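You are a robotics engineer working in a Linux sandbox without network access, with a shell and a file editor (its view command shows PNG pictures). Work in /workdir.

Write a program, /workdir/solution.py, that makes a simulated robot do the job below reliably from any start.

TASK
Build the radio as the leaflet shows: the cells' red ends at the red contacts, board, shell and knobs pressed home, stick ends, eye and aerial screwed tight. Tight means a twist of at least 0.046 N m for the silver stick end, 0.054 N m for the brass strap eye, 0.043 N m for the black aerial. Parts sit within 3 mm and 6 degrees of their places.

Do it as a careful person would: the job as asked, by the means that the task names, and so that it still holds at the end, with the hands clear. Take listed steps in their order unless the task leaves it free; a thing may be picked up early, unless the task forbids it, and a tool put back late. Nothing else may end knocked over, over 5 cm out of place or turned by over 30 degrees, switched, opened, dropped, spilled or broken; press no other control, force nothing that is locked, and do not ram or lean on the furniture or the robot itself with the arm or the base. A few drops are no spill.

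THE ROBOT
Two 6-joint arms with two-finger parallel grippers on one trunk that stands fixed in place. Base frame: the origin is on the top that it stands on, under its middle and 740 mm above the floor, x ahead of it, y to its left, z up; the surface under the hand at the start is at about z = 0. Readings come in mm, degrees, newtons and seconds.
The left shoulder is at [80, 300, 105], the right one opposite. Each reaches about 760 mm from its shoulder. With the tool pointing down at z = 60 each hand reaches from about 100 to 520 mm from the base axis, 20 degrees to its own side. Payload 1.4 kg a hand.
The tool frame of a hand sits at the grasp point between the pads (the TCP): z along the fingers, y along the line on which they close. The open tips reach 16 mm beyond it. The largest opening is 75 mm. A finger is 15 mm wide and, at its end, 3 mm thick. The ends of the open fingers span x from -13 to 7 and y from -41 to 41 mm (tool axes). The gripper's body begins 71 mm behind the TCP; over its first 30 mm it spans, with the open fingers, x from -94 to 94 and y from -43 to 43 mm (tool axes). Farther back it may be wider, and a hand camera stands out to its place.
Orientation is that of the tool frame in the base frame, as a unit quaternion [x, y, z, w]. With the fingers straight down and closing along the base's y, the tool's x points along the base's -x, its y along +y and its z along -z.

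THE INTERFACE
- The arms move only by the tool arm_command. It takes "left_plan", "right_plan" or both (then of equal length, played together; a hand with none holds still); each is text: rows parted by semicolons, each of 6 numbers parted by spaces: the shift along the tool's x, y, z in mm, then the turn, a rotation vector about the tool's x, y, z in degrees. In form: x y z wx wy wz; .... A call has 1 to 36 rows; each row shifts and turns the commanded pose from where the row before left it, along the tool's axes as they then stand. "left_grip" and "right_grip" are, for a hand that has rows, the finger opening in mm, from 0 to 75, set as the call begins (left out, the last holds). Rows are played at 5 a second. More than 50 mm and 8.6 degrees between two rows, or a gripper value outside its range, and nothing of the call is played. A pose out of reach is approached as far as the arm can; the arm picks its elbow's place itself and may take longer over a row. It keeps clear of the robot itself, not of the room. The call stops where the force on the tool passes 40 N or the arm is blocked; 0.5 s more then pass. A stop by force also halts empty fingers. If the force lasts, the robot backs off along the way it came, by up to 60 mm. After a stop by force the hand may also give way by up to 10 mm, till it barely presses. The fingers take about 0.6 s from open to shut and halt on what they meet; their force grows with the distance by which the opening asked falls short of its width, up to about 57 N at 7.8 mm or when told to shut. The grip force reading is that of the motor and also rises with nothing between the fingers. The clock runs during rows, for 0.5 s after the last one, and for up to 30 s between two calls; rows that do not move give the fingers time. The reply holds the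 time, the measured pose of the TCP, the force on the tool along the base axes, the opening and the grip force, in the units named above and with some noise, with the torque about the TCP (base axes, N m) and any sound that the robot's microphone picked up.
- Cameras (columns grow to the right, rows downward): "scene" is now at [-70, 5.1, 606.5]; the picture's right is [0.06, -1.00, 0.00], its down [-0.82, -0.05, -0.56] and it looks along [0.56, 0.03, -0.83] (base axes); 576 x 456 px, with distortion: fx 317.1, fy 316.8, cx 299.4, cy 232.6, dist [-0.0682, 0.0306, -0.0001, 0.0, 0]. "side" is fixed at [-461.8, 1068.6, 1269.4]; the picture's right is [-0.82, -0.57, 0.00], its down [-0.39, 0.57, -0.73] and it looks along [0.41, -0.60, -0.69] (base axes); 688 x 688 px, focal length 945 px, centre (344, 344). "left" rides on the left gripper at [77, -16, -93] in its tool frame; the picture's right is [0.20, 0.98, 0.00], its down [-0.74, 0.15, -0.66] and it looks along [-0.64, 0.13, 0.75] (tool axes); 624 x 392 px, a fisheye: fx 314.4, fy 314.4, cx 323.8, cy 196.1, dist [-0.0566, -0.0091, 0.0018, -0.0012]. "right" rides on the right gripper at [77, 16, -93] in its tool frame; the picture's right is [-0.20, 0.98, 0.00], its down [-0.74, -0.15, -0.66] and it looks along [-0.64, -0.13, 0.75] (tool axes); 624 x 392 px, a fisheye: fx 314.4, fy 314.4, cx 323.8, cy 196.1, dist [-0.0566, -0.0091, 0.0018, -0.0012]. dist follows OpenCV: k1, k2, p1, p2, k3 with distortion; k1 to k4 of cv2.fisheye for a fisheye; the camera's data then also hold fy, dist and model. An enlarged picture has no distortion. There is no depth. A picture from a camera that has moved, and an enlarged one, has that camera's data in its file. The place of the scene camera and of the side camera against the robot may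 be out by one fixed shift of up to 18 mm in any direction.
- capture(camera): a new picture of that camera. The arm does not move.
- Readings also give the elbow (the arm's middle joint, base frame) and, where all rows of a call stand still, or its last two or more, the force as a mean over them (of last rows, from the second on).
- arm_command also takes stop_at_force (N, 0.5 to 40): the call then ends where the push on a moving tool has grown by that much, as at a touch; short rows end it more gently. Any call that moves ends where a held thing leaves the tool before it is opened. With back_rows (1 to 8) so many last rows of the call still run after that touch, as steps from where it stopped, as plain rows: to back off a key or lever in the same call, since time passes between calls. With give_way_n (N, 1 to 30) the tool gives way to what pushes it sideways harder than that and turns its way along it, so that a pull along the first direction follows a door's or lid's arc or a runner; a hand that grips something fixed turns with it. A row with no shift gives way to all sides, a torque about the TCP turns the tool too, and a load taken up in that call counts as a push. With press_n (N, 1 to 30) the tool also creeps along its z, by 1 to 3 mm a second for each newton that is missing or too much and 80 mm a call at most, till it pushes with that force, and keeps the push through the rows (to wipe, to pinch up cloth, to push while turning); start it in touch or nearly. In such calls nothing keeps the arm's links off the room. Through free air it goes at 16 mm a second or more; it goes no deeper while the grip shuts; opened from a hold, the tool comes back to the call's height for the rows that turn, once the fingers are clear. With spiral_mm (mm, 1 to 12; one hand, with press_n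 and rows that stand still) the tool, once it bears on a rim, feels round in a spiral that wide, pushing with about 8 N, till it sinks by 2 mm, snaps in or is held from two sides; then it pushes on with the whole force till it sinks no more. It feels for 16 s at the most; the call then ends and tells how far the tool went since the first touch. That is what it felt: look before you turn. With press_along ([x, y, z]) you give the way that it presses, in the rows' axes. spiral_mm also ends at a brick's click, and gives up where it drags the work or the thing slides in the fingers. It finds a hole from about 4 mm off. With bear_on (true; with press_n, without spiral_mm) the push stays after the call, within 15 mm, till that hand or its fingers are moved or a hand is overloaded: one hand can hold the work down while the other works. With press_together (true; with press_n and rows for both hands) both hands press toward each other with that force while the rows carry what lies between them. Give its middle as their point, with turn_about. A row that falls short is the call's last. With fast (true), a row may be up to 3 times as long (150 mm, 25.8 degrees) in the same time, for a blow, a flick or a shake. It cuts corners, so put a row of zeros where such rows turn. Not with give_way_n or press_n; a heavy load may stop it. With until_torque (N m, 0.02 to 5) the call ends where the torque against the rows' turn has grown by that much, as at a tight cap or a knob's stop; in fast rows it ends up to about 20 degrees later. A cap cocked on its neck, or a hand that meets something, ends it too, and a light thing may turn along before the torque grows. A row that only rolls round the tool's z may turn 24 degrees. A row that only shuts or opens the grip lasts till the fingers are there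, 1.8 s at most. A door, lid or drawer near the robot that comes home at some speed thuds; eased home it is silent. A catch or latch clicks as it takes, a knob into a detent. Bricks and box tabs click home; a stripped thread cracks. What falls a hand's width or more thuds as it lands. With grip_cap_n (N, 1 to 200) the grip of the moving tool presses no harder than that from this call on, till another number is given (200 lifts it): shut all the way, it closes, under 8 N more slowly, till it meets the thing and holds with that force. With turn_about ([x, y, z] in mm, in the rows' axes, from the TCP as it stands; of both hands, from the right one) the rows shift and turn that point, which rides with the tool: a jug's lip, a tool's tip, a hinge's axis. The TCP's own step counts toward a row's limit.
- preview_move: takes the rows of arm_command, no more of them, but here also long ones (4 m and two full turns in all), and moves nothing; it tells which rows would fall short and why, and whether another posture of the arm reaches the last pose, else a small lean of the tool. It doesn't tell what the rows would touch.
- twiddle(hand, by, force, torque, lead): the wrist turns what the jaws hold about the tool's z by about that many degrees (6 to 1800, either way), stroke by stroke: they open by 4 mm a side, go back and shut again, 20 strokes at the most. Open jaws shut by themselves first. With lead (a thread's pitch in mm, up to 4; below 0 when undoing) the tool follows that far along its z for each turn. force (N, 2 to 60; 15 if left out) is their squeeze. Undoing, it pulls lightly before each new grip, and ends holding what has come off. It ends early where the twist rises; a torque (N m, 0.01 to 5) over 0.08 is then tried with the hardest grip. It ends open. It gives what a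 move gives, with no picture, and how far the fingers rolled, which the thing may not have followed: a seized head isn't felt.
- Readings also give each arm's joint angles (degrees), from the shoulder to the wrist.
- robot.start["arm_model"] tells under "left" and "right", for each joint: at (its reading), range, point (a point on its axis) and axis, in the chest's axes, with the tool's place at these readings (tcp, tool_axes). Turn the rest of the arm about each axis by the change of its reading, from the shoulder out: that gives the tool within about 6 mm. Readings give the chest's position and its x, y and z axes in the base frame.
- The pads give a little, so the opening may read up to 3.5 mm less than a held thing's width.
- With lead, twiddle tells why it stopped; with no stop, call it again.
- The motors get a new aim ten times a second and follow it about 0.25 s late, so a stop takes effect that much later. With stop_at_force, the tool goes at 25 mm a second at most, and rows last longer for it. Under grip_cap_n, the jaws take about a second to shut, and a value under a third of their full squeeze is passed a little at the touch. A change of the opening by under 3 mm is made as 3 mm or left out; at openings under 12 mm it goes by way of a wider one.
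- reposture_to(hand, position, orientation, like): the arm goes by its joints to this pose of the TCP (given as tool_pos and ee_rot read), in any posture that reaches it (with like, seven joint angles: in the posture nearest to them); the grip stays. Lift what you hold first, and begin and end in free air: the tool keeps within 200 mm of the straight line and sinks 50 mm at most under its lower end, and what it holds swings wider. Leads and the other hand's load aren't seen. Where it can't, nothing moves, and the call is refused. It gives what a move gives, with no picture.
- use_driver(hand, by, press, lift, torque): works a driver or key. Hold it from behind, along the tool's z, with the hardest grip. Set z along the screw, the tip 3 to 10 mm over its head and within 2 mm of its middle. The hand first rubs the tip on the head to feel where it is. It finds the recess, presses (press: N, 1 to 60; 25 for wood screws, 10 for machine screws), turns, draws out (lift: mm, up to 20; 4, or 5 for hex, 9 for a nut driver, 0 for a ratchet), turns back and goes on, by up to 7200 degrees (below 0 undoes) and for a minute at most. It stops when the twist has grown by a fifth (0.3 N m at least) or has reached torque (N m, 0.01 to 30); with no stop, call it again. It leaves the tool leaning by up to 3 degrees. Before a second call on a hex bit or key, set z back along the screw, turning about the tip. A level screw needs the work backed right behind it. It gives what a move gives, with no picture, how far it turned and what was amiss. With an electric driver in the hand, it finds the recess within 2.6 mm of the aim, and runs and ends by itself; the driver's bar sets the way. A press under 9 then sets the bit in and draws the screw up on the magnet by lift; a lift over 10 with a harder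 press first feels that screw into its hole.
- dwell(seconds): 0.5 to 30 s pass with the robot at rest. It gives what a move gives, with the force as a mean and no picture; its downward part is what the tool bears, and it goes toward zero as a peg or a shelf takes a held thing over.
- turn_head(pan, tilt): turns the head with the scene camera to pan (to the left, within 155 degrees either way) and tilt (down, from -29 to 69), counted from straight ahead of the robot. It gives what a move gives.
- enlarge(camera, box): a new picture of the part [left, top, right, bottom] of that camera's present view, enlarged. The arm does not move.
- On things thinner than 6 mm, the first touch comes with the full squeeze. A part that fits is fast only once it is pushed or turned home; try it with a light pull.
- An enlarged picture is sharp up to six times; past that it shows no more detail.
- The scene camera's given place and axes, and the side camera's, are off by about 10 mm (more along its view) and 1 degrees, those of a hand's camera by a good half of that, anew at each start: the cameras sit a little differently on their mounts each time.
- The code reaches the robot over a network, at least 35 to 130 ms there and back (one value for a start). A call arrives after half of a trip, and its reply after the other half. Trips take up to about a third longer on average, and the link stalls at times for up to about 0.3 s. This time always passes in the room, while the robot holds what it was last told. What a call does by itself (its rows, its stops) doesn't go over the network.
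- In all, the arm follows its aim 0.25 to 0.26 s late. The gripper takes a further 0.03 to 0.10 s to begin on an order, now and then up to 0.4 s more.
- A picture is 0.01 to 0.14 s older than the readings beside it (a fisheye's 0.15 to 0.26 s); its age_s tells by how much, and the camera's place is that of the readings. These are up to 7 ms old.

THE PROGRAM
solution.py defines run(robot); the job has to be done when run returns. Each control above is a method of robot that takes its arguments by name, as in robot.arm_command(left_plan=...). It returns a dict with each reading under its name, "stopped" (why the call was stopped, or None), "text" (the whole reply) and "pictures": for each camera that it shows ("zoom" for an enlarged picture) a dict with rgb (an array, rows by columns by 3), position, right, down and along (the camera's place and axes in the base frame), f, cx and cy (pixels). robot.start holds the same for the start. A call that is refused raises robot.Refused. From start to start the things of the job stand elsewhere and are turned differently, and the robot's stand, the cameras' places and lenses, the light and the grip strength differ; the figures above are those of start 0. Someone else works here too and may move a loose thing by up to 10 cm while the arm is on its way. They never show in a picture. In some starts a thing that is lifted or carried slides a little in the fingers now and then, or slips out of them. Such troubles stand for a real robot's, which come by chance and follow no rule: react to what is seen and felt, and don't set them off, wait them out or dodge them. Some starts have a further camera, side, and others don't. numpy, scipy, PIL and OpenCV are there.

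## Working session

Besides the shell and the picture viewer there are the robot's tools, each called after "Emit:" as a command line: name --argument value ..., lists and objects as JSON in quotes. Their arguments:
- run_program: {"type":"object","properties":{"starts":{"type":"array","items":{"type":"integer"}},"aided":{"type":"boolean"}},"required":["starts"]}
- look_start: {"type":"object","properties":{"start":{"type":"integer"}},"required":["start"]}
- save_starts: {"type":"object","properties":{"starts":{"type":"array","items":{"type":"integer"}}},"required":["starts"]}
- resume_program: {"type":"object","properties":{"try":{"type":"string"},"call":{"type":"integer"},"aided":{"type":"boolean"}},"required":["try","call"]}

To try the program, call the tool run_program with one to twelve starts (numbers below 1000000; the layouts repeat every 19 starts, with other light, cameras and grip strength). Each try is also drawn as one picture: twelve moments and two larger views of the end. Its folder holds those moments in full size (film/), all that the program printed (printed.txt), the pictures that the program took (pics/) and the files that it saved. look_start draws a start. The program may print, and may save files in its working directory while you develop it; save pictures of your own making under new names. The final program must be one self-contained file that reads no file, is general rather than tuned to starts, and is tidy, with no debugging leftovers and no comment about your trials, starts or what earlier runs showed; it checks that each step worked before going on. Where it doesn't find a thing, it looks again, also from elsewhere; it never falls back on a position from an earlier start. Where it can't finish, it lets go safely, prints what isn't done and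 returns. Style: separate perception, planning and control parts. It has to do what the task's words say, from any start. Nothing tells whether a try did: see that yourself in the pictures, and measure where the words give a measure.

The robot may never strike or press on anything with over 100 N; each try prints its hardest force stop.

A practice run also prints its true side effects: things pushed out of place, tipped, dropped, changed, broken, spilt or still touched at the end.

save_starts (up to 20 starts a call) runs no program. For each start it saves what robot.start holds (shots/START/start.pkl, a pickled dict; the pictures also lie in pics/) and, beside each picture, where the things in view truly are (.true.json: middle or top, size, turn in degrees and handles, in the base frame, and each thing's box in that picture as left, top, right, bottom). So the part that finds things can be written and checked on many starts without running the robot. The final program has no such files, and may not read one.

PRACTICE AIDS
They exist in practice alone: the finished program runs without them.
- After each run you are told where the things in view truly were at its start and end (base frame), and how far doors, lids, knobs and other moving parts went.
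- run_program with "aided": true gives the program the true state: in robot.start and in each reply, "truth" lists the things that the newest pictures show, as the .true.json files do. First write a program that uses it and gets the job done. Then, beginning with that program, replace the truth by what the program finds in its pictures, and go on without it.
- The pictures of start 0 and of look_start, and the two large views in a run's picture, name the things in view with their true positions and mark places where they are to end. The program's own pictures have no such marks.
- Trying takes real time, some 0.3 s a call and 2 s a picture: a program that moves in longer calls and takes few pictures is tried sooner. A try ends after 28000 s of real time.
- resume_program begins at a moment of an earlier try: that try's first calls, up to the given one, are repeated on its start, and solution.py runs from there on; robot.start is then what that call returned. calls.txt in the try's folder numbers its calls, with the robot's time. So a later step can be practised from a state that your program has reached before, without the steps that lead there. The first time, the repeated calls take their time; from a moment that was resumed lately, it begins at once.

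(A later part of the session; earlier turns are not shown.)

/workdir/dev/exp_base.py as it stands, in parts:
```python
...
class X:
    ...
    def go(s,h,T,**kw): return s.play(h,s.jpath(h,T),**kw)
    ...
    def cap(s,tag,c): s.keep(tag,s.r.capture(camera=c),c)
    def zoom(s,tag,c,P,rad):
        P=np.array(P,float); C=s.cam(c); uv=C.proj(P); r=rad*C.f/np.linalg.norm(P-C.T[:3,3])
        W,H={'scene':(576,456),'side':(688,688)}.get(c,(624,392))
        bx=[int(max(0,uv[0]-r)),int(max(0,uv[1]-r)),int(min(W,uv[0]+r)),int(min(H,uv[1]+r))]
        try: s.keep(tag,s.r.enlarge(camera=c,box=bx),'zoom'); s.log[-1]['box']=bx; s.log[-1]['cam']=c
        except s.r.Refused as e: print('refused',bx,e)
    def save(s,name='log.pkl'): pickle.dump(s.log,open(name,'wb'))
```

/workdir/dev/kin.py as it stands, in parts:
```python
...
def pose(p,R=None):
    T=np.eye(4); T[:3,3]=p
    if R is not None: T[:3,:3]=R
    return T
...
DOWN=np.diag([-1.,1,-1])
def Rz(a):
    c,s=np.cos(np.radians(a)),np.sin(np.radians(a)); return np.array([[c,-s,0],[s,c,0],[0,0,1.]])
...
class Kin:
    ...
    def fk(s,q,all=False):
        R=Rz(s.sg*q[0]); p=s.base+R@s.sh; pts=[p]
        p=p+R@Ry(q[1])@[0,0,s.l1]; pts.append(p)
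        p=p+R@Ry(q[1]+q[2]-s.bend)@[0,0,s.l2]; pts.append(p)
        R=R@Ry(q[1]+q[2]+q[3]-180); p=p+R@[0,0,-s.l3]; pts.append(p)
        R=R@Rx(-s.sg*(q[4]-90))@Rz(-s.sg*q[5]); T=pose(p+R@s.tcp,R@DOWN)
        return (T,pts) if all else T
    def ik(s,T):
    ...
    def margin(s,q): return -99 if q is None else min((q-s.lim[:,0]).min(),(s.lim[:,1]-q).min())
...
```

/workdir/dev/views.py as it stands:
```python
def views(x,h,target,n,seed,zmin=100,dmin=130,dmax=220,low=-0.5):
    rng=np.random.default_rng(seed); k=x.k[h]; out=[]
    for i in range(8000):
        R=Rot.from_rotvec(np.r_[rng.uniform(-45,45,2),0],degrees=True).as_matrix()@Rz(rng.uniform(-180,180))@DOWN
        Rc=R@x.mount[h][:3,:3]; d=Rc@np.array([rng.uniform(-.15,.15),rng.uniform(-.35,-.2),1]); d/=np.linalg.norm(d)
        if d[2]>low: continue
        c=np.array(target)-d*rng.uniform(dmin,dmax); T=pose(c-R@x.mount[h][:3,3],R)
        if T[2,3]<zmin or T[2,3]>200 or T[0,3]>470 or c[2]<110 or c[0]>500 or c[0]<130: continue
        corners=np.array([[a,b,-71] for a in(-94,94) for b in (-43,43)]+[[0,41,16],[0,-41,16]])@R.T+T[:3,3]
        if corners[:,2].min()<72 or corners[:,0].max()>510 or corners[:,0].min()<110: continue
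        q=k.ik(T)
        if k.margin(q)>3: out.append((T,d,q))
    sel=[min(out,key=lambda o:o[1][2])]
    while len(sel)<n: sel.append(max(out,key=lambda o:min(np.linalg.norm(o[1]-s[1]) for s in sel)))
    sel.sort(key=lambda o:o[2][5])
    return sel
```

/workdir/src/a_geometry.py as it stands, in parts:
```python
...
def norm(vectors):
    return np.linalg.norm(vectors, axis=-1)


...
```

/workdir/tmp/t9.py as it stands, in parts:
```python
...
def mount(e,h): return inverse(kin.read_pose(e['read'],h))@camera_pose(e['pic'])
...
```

View /workdir/tmp/a.png

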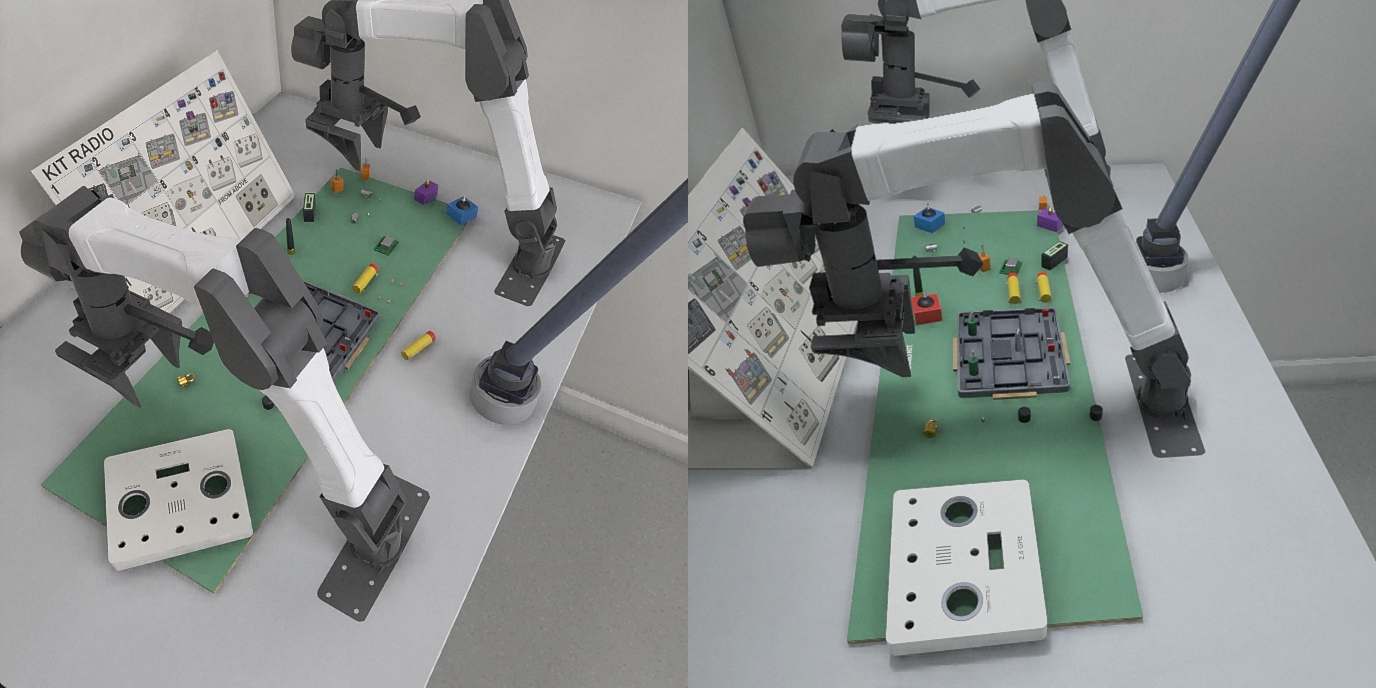

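```bash
cd /workdir; cat > dev/e4.py <<'E'
def run(robot):
    t0=time.time(); x=X(robot); x.verbose=False
    def park(h): x.go(h,x.k[h].fk(np.array([0,-35,95,45,90,0.])))
    park('left'); park('right')
    x.cap('scene','scene'); tr=x.log[-1]['truth']
    a=[t for t in tr if 'aerial' in t['name']][0]['centre']; J=np.array([a[0]-155,a[1]+150,8.])
    for i,(dx,dy) in enumerate([(dx,dy) for dx in(-70,150) for dy in(420,140,-140,-420)]): x.zoom(f'S{i}','scene',J+[dx,dy,0],180)
    x.zoom('SJ','scene',J,150)
    for h in ('left','right'):
        k=x.k[h]
        x.go(h,k.fk(np.array([0,0,100,70,90,0.])))
        def look(P,z,tag,rad,prefer):
            best=None
            for tilt in (0,10,20,30):
                out=P[:2]-k.base[:2]; out=np.r_[out/np.linalg.norm(out),0]; Rt=Rot.from_rotvec(np.cross(out,[0,0,1])*tilt,degrees=True).as_matrix()
                for yaw in range(-180,180,15):
                    R=Rt@Rz(yaw)@DOWN; T=pose(P-R[:,2]*z,R); q=k.ik(T)
                    if k.margin(q)<3: continue
                    Tq,pts=k.fk(q,True); c=(T@x.mount[h])[:3,3]
                    if min(pts[3][1]-60,c[1])<J[1]-570 or max(pts[3][0]+30,c[0])>J[0]+330: continue
                    cost=tilt*3+abs(q[5]-prefer)
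                    if best is None or cost<best[0]: best=cost,T
            if best is None: print('no view',tag); return
            x.go(h,best[1]); x.zoom(tag,h,P,rad)
        for i,pref in enumerate((-90,0,90)):
            look(J+[0,0,10]+([0,-70,0] if h=='right' else [0,0,0]),105,f'J{h}{i}',170,pref)
        for i,t in enumerate(tr):
            P=np.array(t['centre'])
            if (P[1]>J[1]-90)!=(h=='left'): continue
            big='shell' in t['name']
            look(P,120 if big else 118-P[2],f'P{i}',170 if big else 62,(i*37)%140-70)
        x.go(h,k.fk(np.array([0,0,100,70,90,0.]))); park(h)
    x.save(); print('real',time.time()-t0,t0%10000,time.time()%10000)
E
cat dev/kin.py dev/cam.py dev/exp_base.py dev/views.py dev/e4.py > solution.py
```

```text
(no output)
```

Emit:
run_program --starts '[22,30,36,25,45,31,33,24]' --aided true

```text
start 22: the program ran to its end; ended at 86 s after 62 calls; force stops 0; side effects: none; picture: runs/009_start22/film.png
truly, at the start (base frame, mm): yellow cell middle [200.0, 40.0, 17.0], turned -90.0 degrees; yellow cell middle [250.0, 40.0, 17.0], turned -90.0 degrees; black display middle [172.0, -44.0, 22.0], turned 47.0 degrees; purple radio module middle [167.0, -166.0, 30.0], turned -36.0 degrees; red gimbal middle [391.0, 91.0, 32.0], turned 101.0 degrees; orange switch middle [297.0, -34.0, 32.0], turned -150.0 degrees; blue gimbal middle [394.0, -186.0, 32.0], turned 54.0 degrees; orange switch middle [170.0, -262.0, 10.0], turned -9.0 degrees; green main board middle [250.0, -32.0, 15.0], turned -108.0 degrees; white front shell middle [336.0, 537.0, 21.0], turned -89.0 degrees; silver stick end middle [390.0, -99.0, 14.0], turned 70.0 degrees; black knob middle [159.0, 329.0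, 16.0], turned -117.0 degrees; silver stick end middle [305.0, -244.0, 6.0], turned -50.0 degrees; black knob middle [255.0, 325.0, 16.0], turned -90.0 degrees; brass strap eye middle [377.0, 337.0, 16.0], turned -10.0 degrees; black aerial middle [405.0, 40.0, 48.0], turned -90.0 degrees
truly, at the end (base frame, mm): yellow cell middle [200.0, 40.0, 17.0], turned -90.0 degrees; yellow cell middle [250.0, 40.0, 17.0], turned -90.0 degrees; black display middle [172.0, -44.0, 22.0], turned 47.0 degrees; purple radio module middle [167.0, -166.0, 30.0], turned -36.0 degrees; red gimbal middle [391.0, 91.0, 32.0], turned 101.0 degrees; orange switch middle [297.0, -34.0, 32.0], turned -150.0 degrees; blue gimbal middle [394.0, -186.0, 32.0], turned 54.0 degrees; orange switch middle [170.0, -262.0, 10.0], turned -9.0 degrees; green main board middle [250.0, -32.0, 15.0], turned -108.0 degrees; white front shell middle [336.0, 537.0, 21.0], turned -89.0 degrees; silver stick end middle [390.0, -99.0, 14.0], turned 70.0 degrees; black knob middle [159.0, 329.0, 16.0], turned -117.0 degrees; silver stick end middle [305.0, -244.0, 6.0], turned -50.0 degrees; black knob middle [255.0, 325.0, 16.0], turned -90.0 degrees; brass strap eye middle [377.0, 337.0, 16.0], turned -10.0 degrees; black aerial middle [405.0, 40.0, 48.0], turned -90.0 degrees
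left go [159. 329. 118.] err [4.  8.8 4. ] [ 0.49 -0.32 -3.32] F [0.8, 0.4, 0.9] w 75.0 0.0 t 23.8  ["left hand out of reach, approached as far as the arm can: row 10 (row 10: the arm would meet the robot's body; short by 10.0 mm and 3.0 degrees)"]
real 132.49562621116638 4869.469322681427 5001.964953184128

start 30: the program ran to its end; ended at 85 s after 62 calls; force stops 0; side effects: none; picture: runs/009_start30/film.png
truly, at the start (base frame, mm): yellow cell middle [250.0, 40.0, 17.0], turned -90.0 degrees; yellow cell middle [300.0, 40.0, 17.0], turned -90.0 degrees; black display middle [245.0, -149.0, 22.0], turned 81.0 degrees; purple radio module middle [223.0, -229.0, 30.0], turned -5.0 degrees; red gimbal middle [454.0, 130.0, 32.0], turned -131.0 degrees; orange switch middle [430.0, -36.0, 32.0], turned 153.0 degrees; blue gimbal middle [359.0, -239.0, 30.0], turned -61.0 degrees; orange switch middle [469.0, -205.0, 32.0], turned 161.0 degrees; green main board middle [310.0, -60.0, 15.0], turned -90.0 degrees; white front shell middle [313.0, 511.0, 21.0], turned 88.0 degrees; silver stick end middle [430.0, -87.0, 14.0], turned 121.0 degrees; black knob middle [245.0, 333.0, 16.0], turned 127.0 degrees; silver stick end middle [414.0, -144.0, 14.0], turned -101.0 degrees; black knob middle [310.0, 345.0, 16.0], turned 51.0 degrees; brass strap eye middle [430.0, 286.0, 16.0], turned 163.0 degrees; black aerial middle [455.0, 40.0, 48.0], turned -90.0 degrees
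truly, at the end (base frame, mm): yellow cell middle [250.0, 40.0, 17.0], turned -90.0 degrees; yellow cell middle [300.0, 40.0, 17.0], turned -90.0 degrees; black display middle [245.0, -149.0, 22.0], turned 81.0 degrees; purple radio module middle [223.0, -229.0, 30.0], turned -5.0 degrees; red gimbal middle [454.0, 130.0, 32.0], turned -131.0 degrees; orange switch middle [430.0, -36.0, 32.0], turned 153.0 degrees; blue gimbal middle [359.0, -239.0, 30.0], turned -61.0 degrees; orange switch middle [469.0, -205.0, 32.0], turned 161.0 degrees; green main board middle [310.0, -60.0, 15.0], turned -90.0 degrees; white front shell middle [313.0, 511.0, 21.0], turned 88.0 degrees; silver stick end middle [430.0, -87.0, 14.0], turned 121.0 degrees; black knob middle [245.0, 333.0, 16.0], turned 127.0 degrees; silver stick end middle [414.0, -144.0, 14.0], turned -101.0 degrees; black knob middle [310.0, 345.0, 16.0], turned 51.0 degrees; brass strap eye middle [430.0, 286.0, 16.0], turned 163.0 degrees; black aerial middle [455.0, 40.0, 48.0], turned -90.0 degrees
real 135.79831314086914 4844.905848741531 4980.704166650772

start 36: the program ran to its end; ended at 83 s after 62 calls; force stops 0; side effects: none; picture: runs/009_start36/film.png
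truly, at the start (base frame, mm): yellow cell middle [226.0, 0.0, 17.0], turned -166.0 degrees; yellow cell middle [300.0, -10.0, 17.0], turned -90.0 degrees; black display middle [215.0, -261.0, 22.0], turned 100.0 degrees; purple radio module middle [444.0, -138.0, 30.0], turned 91.0 degrees; red gimbal middle [475.0, 114.0, 32.0], turned 86.0 degrees; orange switch middle [391.0, -252.0, 32.0], turned -4.0 degrees; blue gimbal middle [463.0, -202.0, 32.0], turned -28.0 degrees; orange switch middle [213.0, -145.0, 32.0], turned -99.0 degrees; green main board middle [310.0, -110.0, 15.0], turned -90.0 degrees; white front shell middle [298.0, 432.0, 21.0], turned -125.0 degrees; silver stick end middle [352.0, -140.0, 14.0], turned -164.0 degrees; black knob middle [245.0, 265.0, 16.0], turned 19.0 degrees; silver stick end middle [406.0, -294.0, 10.0], turned -102.0 degrees; black knob middle [288.0, 270.0, 16.0], turned 58.0 degrees; brass strap eye middle [360.0, 275.0, 21.0], turned -90.0 degrees; black aerial middle [455.0, -10.0, 48.0], turned -90.0 degrees
truly, at the end (base frame, mm): yellow cell middle [226.0, 0.0, 17.0], turned -166.0 degrees; yellow cell middle [300.0, -10.0, 17.0], turned -90.0 degrees; black display middle [215.0, -261.0, 22.0], turned 100.0 degrees; purple radio module middle [444.0, -138.0, 30.0], turned 91.0 degrees; red gimbal middle [475.0, 114.0, 32.0], turned 86.0 degrees; orange switch middle [391.0, -252.0, 32.0], turned -4.0 degrees; blue gimbal middle [463.0, -202.0, 32.0], turned -28.0 degrees; orange switch middle [213.0, -145.0, 32.0], turned -99.0 degrees; green main board middle [310.0, -110.0, 15.0], turned -90.0 degrees; white front shell middle [298.0, 432.0, 21.0], turned -125.0 degrees; silver stick end middle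 [352.0, -140.0, 14.0], turned -164.0 degrees; black knob middle [245.0, 265.0, 16.0], turned 19.0 degrees; silver stick end middle [406.0, -294.0, 10.0], turned -102.0 degrees; black knob middle [288.0, 270.0, 16.0], turned 58.0 degrees; brass strap eye middle [360.0, 275.0, 21.0], turned -90.0 degrees; black aerial middle [455.0, -10.0, 48.0], turned -90.0 degrees
real 141.6984555721283 4842.649929285049 4984.348389148712

start 25: the program ran to its end; ended at 86 s after 62 calls; force stops 0; side effects: none; picture: runs/009_start25/film.png
truly, at the start (base frame, mm): yellow cell middle [65.0, -14.0, 9.0], turned 99.0 degrees; yellow cell middle [250.0, -60.0, 17.0], turned -90.0 degrees; black display middle [392.0, -217.0, 22.0], turned 69.0 degrees; purple radio module middle [142.0, -108.0, 27.0], turned -11.0 degrees; red gimbal middle [425.0, 57.0, 32.0], turned -98.0 degrees; orange switch middle [216.0, -300.0, 32.0], turned 176.0 degrees; blue gimbal middle [410.0, -306.0, 32.0], turned -19.0 degrees; orange switch middle [349.0, -292.0, 32.0], turned -159.0 degrees; green main board middle [224.0, -143.0, 15.0], turned -48.0 degrees; white front shell middle [264.0, 350.0, 21.0], turned 87.0 degrees; silver stick end middle [319.0, -205.0, 14.0], turned 85.0 degrees; black knob middle [137.0, 256.0, 8.0], turned -94.0 degrees; silver stick end middle [297.0, -261.0, 14.0], turned 130.0 degrees; black knob middle [196.0, 227.0, 16.0], turned 130.0 degrees; brass strap eye middle [310.0, 225.0, 21.0], turned -90.0 degrees; black aerial middle [405.0, -60.0, 48.0], turned -90.0 degrees
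truly, at the end (base frame, mm): yellow cell middle [65.0, -14.0, 9.0], turned 99.0 degrees; yellow cell middle [250.0, -60.0, 17.0], turned -90.0 degrees; black display middle [392.0, -217.0, 22.0], turned 69.0 degrees; purple radio module middle [142.0, -108.0, 27.0], turned -11.0 degrees; red gimbal middle [425.0, 57.0, 32.0], turned -98.0 degrees; orange switch middle [216.0, -300.0, 32.0], turned 176.0 degrees; blue gimbal middle [410.0, -306.0, 32.0], turned -19.0 degrees; orange switch middle [349.0, -292.0, 32.0], turned -159.0 degrees; green main board middle [224.0, -143.0, 15.0], turned -48.0 degrees; white front shell middle [264.0, 350.0, 21.0], turned 87.0 degrees; silver stick end middle [319.0, -205.0, 14.0], turned 85.0 degrees; black knob middle [137.0, 256.0, 8.0], turned -94.0 degrees; silver stick end middle [297.0, -261.0, 14.0], turned 130.0 degrees; black knob middle [196.0, 227.0, 16.0], turned 130.0 degrees; brass strap eye middle [310.0, 225.0, 21.0], turned -90.0 degrees; black aerial middle [405.0, -60.0, 48.0], turned -90.0 degrees
left go [137. 256. 118.] err [15.7  6.8  7.5] [-0.25  0.05 -4.35] F [1.3, -0.9, 1.1] w 75.0 0.0 t 28.2  ["left hand out of reach, approached as far as the arm can: row 5 (row 5: the arm would meet the robot's body; short by 19.0 mm and 4.0 degrees)"]
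right go [ 65. -14. 118.] err [28.8 -6.7  2.4] [ -0.48  -0.05 -37.72] F [-0.2, 0.8, -1.0] w 75.0 0.0 t 54.3  ["right hand out of reach, approached as far as the arm can: row 20 (row 20: the arm would meet the robot's body; short by 3.0 mm and 5.0 degrees)"]
real 137.20805096626282 4843.59540271759 4980.803457736969

start 45: the program ran to its end; ended at 85 s after 62 calls; force stops 0; side effects: none; picture: runs/009_start45/film.png
truly, at the start (base frame, mm): yellow cell middle [250.0, -110.0, 17.0], turned -90.0 degrees; yellow cell middle [270.0, -96.0, 17.0], turned 89.0 degrees; black display middle [466.0, -349.0, 22.0], turned 158.0 degrees; purple radio module middle [483.0, -184.0, 30.0], turned 179.0 degrees; red gimbal middle [442.0, 88.0, 32.0], turned -50.0 degrees; orange switch middle [237.0, -357.0, 32.0], turned -180.0 degrees; blue gimbal middle [418.0, -234.0, 32.0], turned -134.0 degrees; orange switch middle [173.0, -273.0, 8.0], turned 159.0 degrees; green main board middle [288.0, -204.0, 15.0], turned -173.0 degrees; white front shell middle [268.0, 391.0, 21.0], turned 54.0 degrees; silver stick end middle [409.0, -298.0, 14.0], turned 179.0 degrees; black knob middle [196.0, 171.0, 8.0], turned -31.0 degrees; silver stick end middle [335.0, -363.0, 14.0], turned -103.0 degrees; black knob middle [284.0, 175.0, 16.0], turned 135.0 degrees; brass strap eye middle [330.0, 152.0, 16.0], turned -2.0 degrees; black aerial middle [455.0, -110.0, 48.0], turned -90.0 degrees
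truly, at the end (base frame, mm): yellow cell middle [250.0, -110.0, 17.0], turned -90.0 degrees; yellow cell middle [270.0, -96.0, 17.0], turned 89.0 degrees; black display middle [466.0, -349.0, 22.0], turned 158.0 degrees; purple radio module middle [483.0, -184.0, 30.0], turned 179.0 degrees; red gimbal middle [442.0, 88.0, 32.0], turned -50.0 degrees; orange switch middle [237.0, -357.0, 32.0], turned -180.0 degrees; blue gimbal middle [418.0, -234.0, 32.0], turned -134.0 degrees; orange switch middle [173.0, -273.0, 8.0], turned 159.0 degrees; green main board middle [288.0, -204.0, 15.0], turned -173.0 degrees; white front shell middle [268.0, 391.0, 21.0], turned 54.0 degrees; silver stick end middle [409.0, -298.0, 14.0], turned 179.0 degrees; black knob middle [196.0, 171.0, 8.0], turned -31.0 degrees; silver stick end middle [335.0, -363.0, 14.0], turned -103.0 degrees; black knob middle [284.0, 175.0, 16.0], turned 135.0 degrees; brass strap eye middle [330.0, 152.0, 16.0], turned -2.0 degrees; black aerial middle [455.0, -110.0, 48.0], turned -90.0 degrees
real 129.30647826194763 4873.451901674271 5002.758383989334

start 31: the program ran to its end; ended at 81 s after 62 calls; force stops 0; side effects: none; picture: runs/009_start31/film.png
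truly, at the start (base frame, mm): yellow cell middle [200.0, -60.0, 17.0], turned -90.0 degrees; yellow cell middle [250.0, -60.0, 17.0], turned -90.0 degrees; black display middle [235.0, -325.0, 22.0], turned -64.0 degrees; purple radio module middle [156.0, -42.0, 30.0], turned -81.0 degrees; red gimbal middle [446.0, -19.0, 32.0], turned -179.0 degrees; orange switch middle [485.0, -149.0, 10.0], turned 109.0 degrees; blue gimbal middle [415.0, -289.0, 32.0], turned 111.0 degrees; orange switch middle [340.0, -170.0, 32.0], turned 65.0 degrees; green main board middle [260.0, -160.0, 15.0], turned -90.0 degrees; white front shell middle [267.0, 447.0, 21.0], turned -109.0 degrees; silver stick end middle [330.0, -220.0, 18.0], turned -90.0 degrees; black knob middle [132.0, 270.0, 8.0], turned -93.0 degrees; silver stick end middle [310.0, -265.0, 14.0], turned -22.0 degrees; black knob middle [229.0, 307.0, 16.0], turned -62.0 degrees; brass strap eye middle [298.0, 250.0, 16.0], turned -156.0 degrees; black aerial middle [405.0, -60.0, 48.0], turned -90.0 degrees
truly, at the end (base frame, mm): yellow cell middle [200.0, -60.0, 17.0], turned -90.0 degrees; yellow cell middle [250.0, -60.0, 17.0], turned -90.0 degrees; black display middle [235.0, -325.0, 22.0], turned -64.0 degrees; purple radio module middle [156.0, -42.0, 30.0], turned -81.0 degrees; red gimbal middle [446.0, -19.0, 32.0], turned -179.0 degrees; orange switch middle [485.0, -149.0, 10.0], turned 109.0 degrees; blue gimbal middle [415.0, -289.0, 32.0], turned 111.0 degrees; orange switch middle [340.0, -170.0, 32.0], turned 65.0 degrees; green main board middle [260.0, -160.0, 15.0], turned -90.0 degrees; white front shell middle [267.0, 447.0, 21.0], turned -109.0 degrees; silver stick end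 middle [330.0, -220.0, 18.0], turned -90.0 degrees; black knob middle [132.0, 270.0, 8.0], turned -93.0 degrees; silver stick end middle [310.0, -265.0, 14.0], turned -22.0 degrees; black knob middle [229.0, 307.0, 16.0], turned -62.0 degrees; brass strap eye middle [298.0, 250.0, 16.0], turned -156.0 degrees; black aerial middle [405.0, -60.0, 48.0], turned -90.0 degrees
left go [132. 270. 118.] err [13.1  4.6  5.2] [-0.41 -0.4  -0.3 ] F [0.2, -0.1, -0.2] w 75.0 0.0 t 23.5  ["left hand out of reach, approached as far as the arm can: row 7 (row 7: the arm would meet the robot's body; short by 13.0 mm and 0.0 degrees)"]
real 126.71176981925964 4871.632505893707 4998.344279766083

start 33: the program ran to its end; ended at 86 s after 62 calls; force stops 0; side effects: none; picture: runs/009_start33/film.png
truly, at the start (base frame, mm): yellow cell middle [161.0, 16.0, 9.0], turned 38.0 degrees; yellow cell middle [300.0, -10.0, 17.0], turned -90.0 degrees; black display middle [238.0, -92.0, 22.0], turned 91.0 degrees; purple radio module middle [193.0, -209.0, 27.0], turned -122.0 degrees; red gimbal middle [435.0, 122.0, 32.0], turned 176.0 degrees; orange switch middle [550.0, -137.0, 8.0], turned 42.0 degrees; blue gimbal middle [324.0, -223.0, 32.0], turned 111.0 degrees; orange switch middle [227.0, -261.0, 32.0], turned -34.0 degrees; green main board middle [286.0, -125.0, 15.0], turned -64.0 degrees; white front shell middle [388.0, 415.0, 21.0], turned -34.0 degrees; silver stick end middle [415.0, -180.0, 14.0], turned -170.0 degrees; black knob middle [216.0, 299.0, 16.0], turned 155.0 degrees; silver stick end middle [440.0, -277.0, 14.0], turned -53.0 degrees; black knob middle [305.0, 275.0, 16.0], turned -90.0 degrees; brass strap eye middle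 [429.0, 225.0, 16.0], turned 167.0 degrees; black aerial middle [455.0, -10.0, 48.0], turned -90.0 degrees
truly, at the end (base frame, mm): yellow cell middle [161.0, 16.0, 9.0], turned 38.0 degrees; yellow cell middle [300.0, -10.0, 17.0], turned -90.0 degrees; black display middle [238.0, -92.0, 22.0], turned 91.0 degrees; purple radio module middle [193.0, -209.0, 27.0], turned -122.0 degrees; red gimbal middle [435.0, 122.0, 32.0], turned 176.0 degrees; orange switch middle [550.0, -137.0, 8.0], turned 42.0 degrees; blue gimbal middle [324.0, -223.0, 32.0], turned 111.0 degrees; orange switch middle [227.0, -261.0, 32.0], turned -34.0 degrees; green main board middle [286.0, -125.0, 15.0], turned -64.0 degrees; white front shell middle [388.0, 415.0, 21.0], turned -34.0 degrees; silver stick end middle [415.0, -180.0, 14.0], turned -170.0 degrees; black knob middle [216.0, 299.0, 16.0], turned 155.0 degrees; silver stick end middle [440.0, -277.0, 14.0], turned -53.0 degrees; black knob middle [305.0, 275.0, 16.0], turned -90.0 degrees; brass strap eye middle [429.0, 225.0, 16.0], turned 167.0 degrees; black aerial middle [455.0, -10.0, 48.0], turned -90.0 degrees
real 140.24377608299255 4845.1075830459595 4985.351364374161

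start 24: the program ran to its end; ended at 87 s after 62 calls; force stops 0; side effects: none; picture: runs/009_start24/film.png
truly, at the start (base frame, mm): yellow cell middle [160.0, -69.0, 17.0], turned 168.0 degrees; yellow cell middle [250.0, -60.0, 17.0], turned -90.0 degrees; black display middle [397.0, -189.0, 22.0], turned 94.0 degrees; purple radio module middle [305.0, -300.0, 30.0], turned 18.0 degrees; red gimbal middle [438.0, 116.0, 32.0], turned -29.0 degrees; orange switch middle [208.0, -316.0, 32.0], turned -3.0 degrees; blue gimbal middle [139.0, -232.0, 29.0], turned 141.0 degrees; orange switch middle [326.0, -149.0, 32.0], turned 54.0 degrees; green main board middle [260.0, -186.0, 15.0], turned 119.0 degrees; white front shell middle [301.0, 451.0, 21.0], turned 29.0 degrees; silver stick end middle [343.0, -229.0, 14.0], turned 122.0 degrees; black knob middle [143.0, 235.0, 8.0], turned -88.0 degrees; silver stick end middle [375.0, -257.0, 14.0], turned -81.0 degrees; black knob middle [255.0, 225.0, 16.0], turned -90.0 degrees; brass strap eye middle [357.0, 273.0, 16.0], turned -127.0 degrees; black aerial middle [405.0, -60.0, 48.0], turned -90.0 degrees
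truly, at the end (base frame, mm): yellow cell middle [160.0, -69.0, 17.0], turned 168.0 degrees; yellow cell middle [250.0, -60.0, 17.0], turned -90.0 degrees; black display middle [397.0, -189.0, 22.0], turned 94.0 degrees; purple radio module middle [305.0, -300.0, 30.0], turned 18.0 degrees; red gimbal middle [438.0, 116.0, 32.0], turned -29.0 degrees; orange switch middle [208.0, -316.0, 32.0], turned -3.0 degrees; blue gimbal middle [139.0, -232.0, 29.0], turned 141.0 degrees; orange switch middle [326.0, -149.0, 32.0], turned 54.0 degrees; green main board middle [260.0, -186.0, 15.0], turned 119.0 degrees; white front shell middle [301.0, 451.0, 21.0], turned 29.0 degrees; silver stick end middle [343.0, -229.0, 14.0], turned 122.0 degrees; black knob middle [143.0, 235.0, 8.0], turned -88.0 degrees; silver stick end middle [375.0, -257.0, 14.0], turned -81.0 degrees; black knob middle [255.0, 225.0, 16.0], turned -90.0 degrees; brass strap eye middle [357.0, 273.0, 16.0], turned -127.0 degrees; black aerial middle [405.0, -60.0, 48.0], turned -90.0 degrees
left go [143. 235. 118.] err [9.  2.4 2.6] [-0.06 -0.15 -1.82] F [0.9, 1.3, 1.3] w 74.9 0.1 t 29.9  ["left hand out of reach, approached as far as the arm can: row 8 (row 8: the arm would meet the robot's body; short by 11.0 mm and 1.0 degrees)"]
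real 131.53000617027283 4871.928468465805 5003.458479642868
```

```bash
cd /workdir
cat > dev/show.py <<'E'
import pickle,cv2,numpy as np,sys,glob
def folder(run,start=None): return glob.glob(f'/workdir/runs/{int(run):03d}_start{"*" if start is None else start}')[0]
def load(run,start=None):
    return {e['tag']:e for e in pickle.load(open(folder(run,start)+'/log.pkl','rb'))}
def tile(ims,cols,out='/workdir/tmp/a.png',size=None,gain=1.0):
    ims=[np.clip(255*(i/255.)**(1/gain),0,255).astype(np.uint8) for i in ims]
    if size: ims=[cv2.resize(i,None,fx=size/max(i.shape[:2]),fy=size/max(i.shape[:2]),interpolation=cv2.INTER_AREA) for i in ims]
    H=max(i.shape[0] for i in ims); W=max(i.shape[1] for i in ims); rows=-(-len(ims)//cols)
    o=np.zeros((rows*H,cols*W,3),np.uint8)
    for k,i in enumerate(ims): o[k//cols*H:k//cols*H+i.shape[0],k%cols*W:k%cols*W+i.shape[1]]=i
    cv2.imwrite(out,o[...,::-1])
E
python - <<'E'
import sys; sys.path.insert(0,'/workdir/dev')
from show import *
ims=[]
for s,tags in ((22,['scene','S2','S3']),(30,['scene','S2','S6']),(36,['S1','S6','S7'])):
    L=load(9,s); ims+=[L[t]['pic']['rgb'] for t in tags]; print([L[t].get('box') for t in tags],[i.shape for i in ims[-3:]])
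tile(ims,3)
E
```

```text
[None, [233, 221, 405, 393], [379, 261, 539, 421]] [(456, 576, 3), (454, 576, 3), (454, 576, 3)]
[None, [243, 206, 404, 367], [274, 145, 410, 281]] [(456, 576, 3), (454, 576, 3), (454, 576, 3)]
[[160, 221, 281, 341], [271, 178, 381, 288], [362, 191, 465, 294]] [(454, 576, 3), (454, 576, 3), (454, 576, 3)]
```

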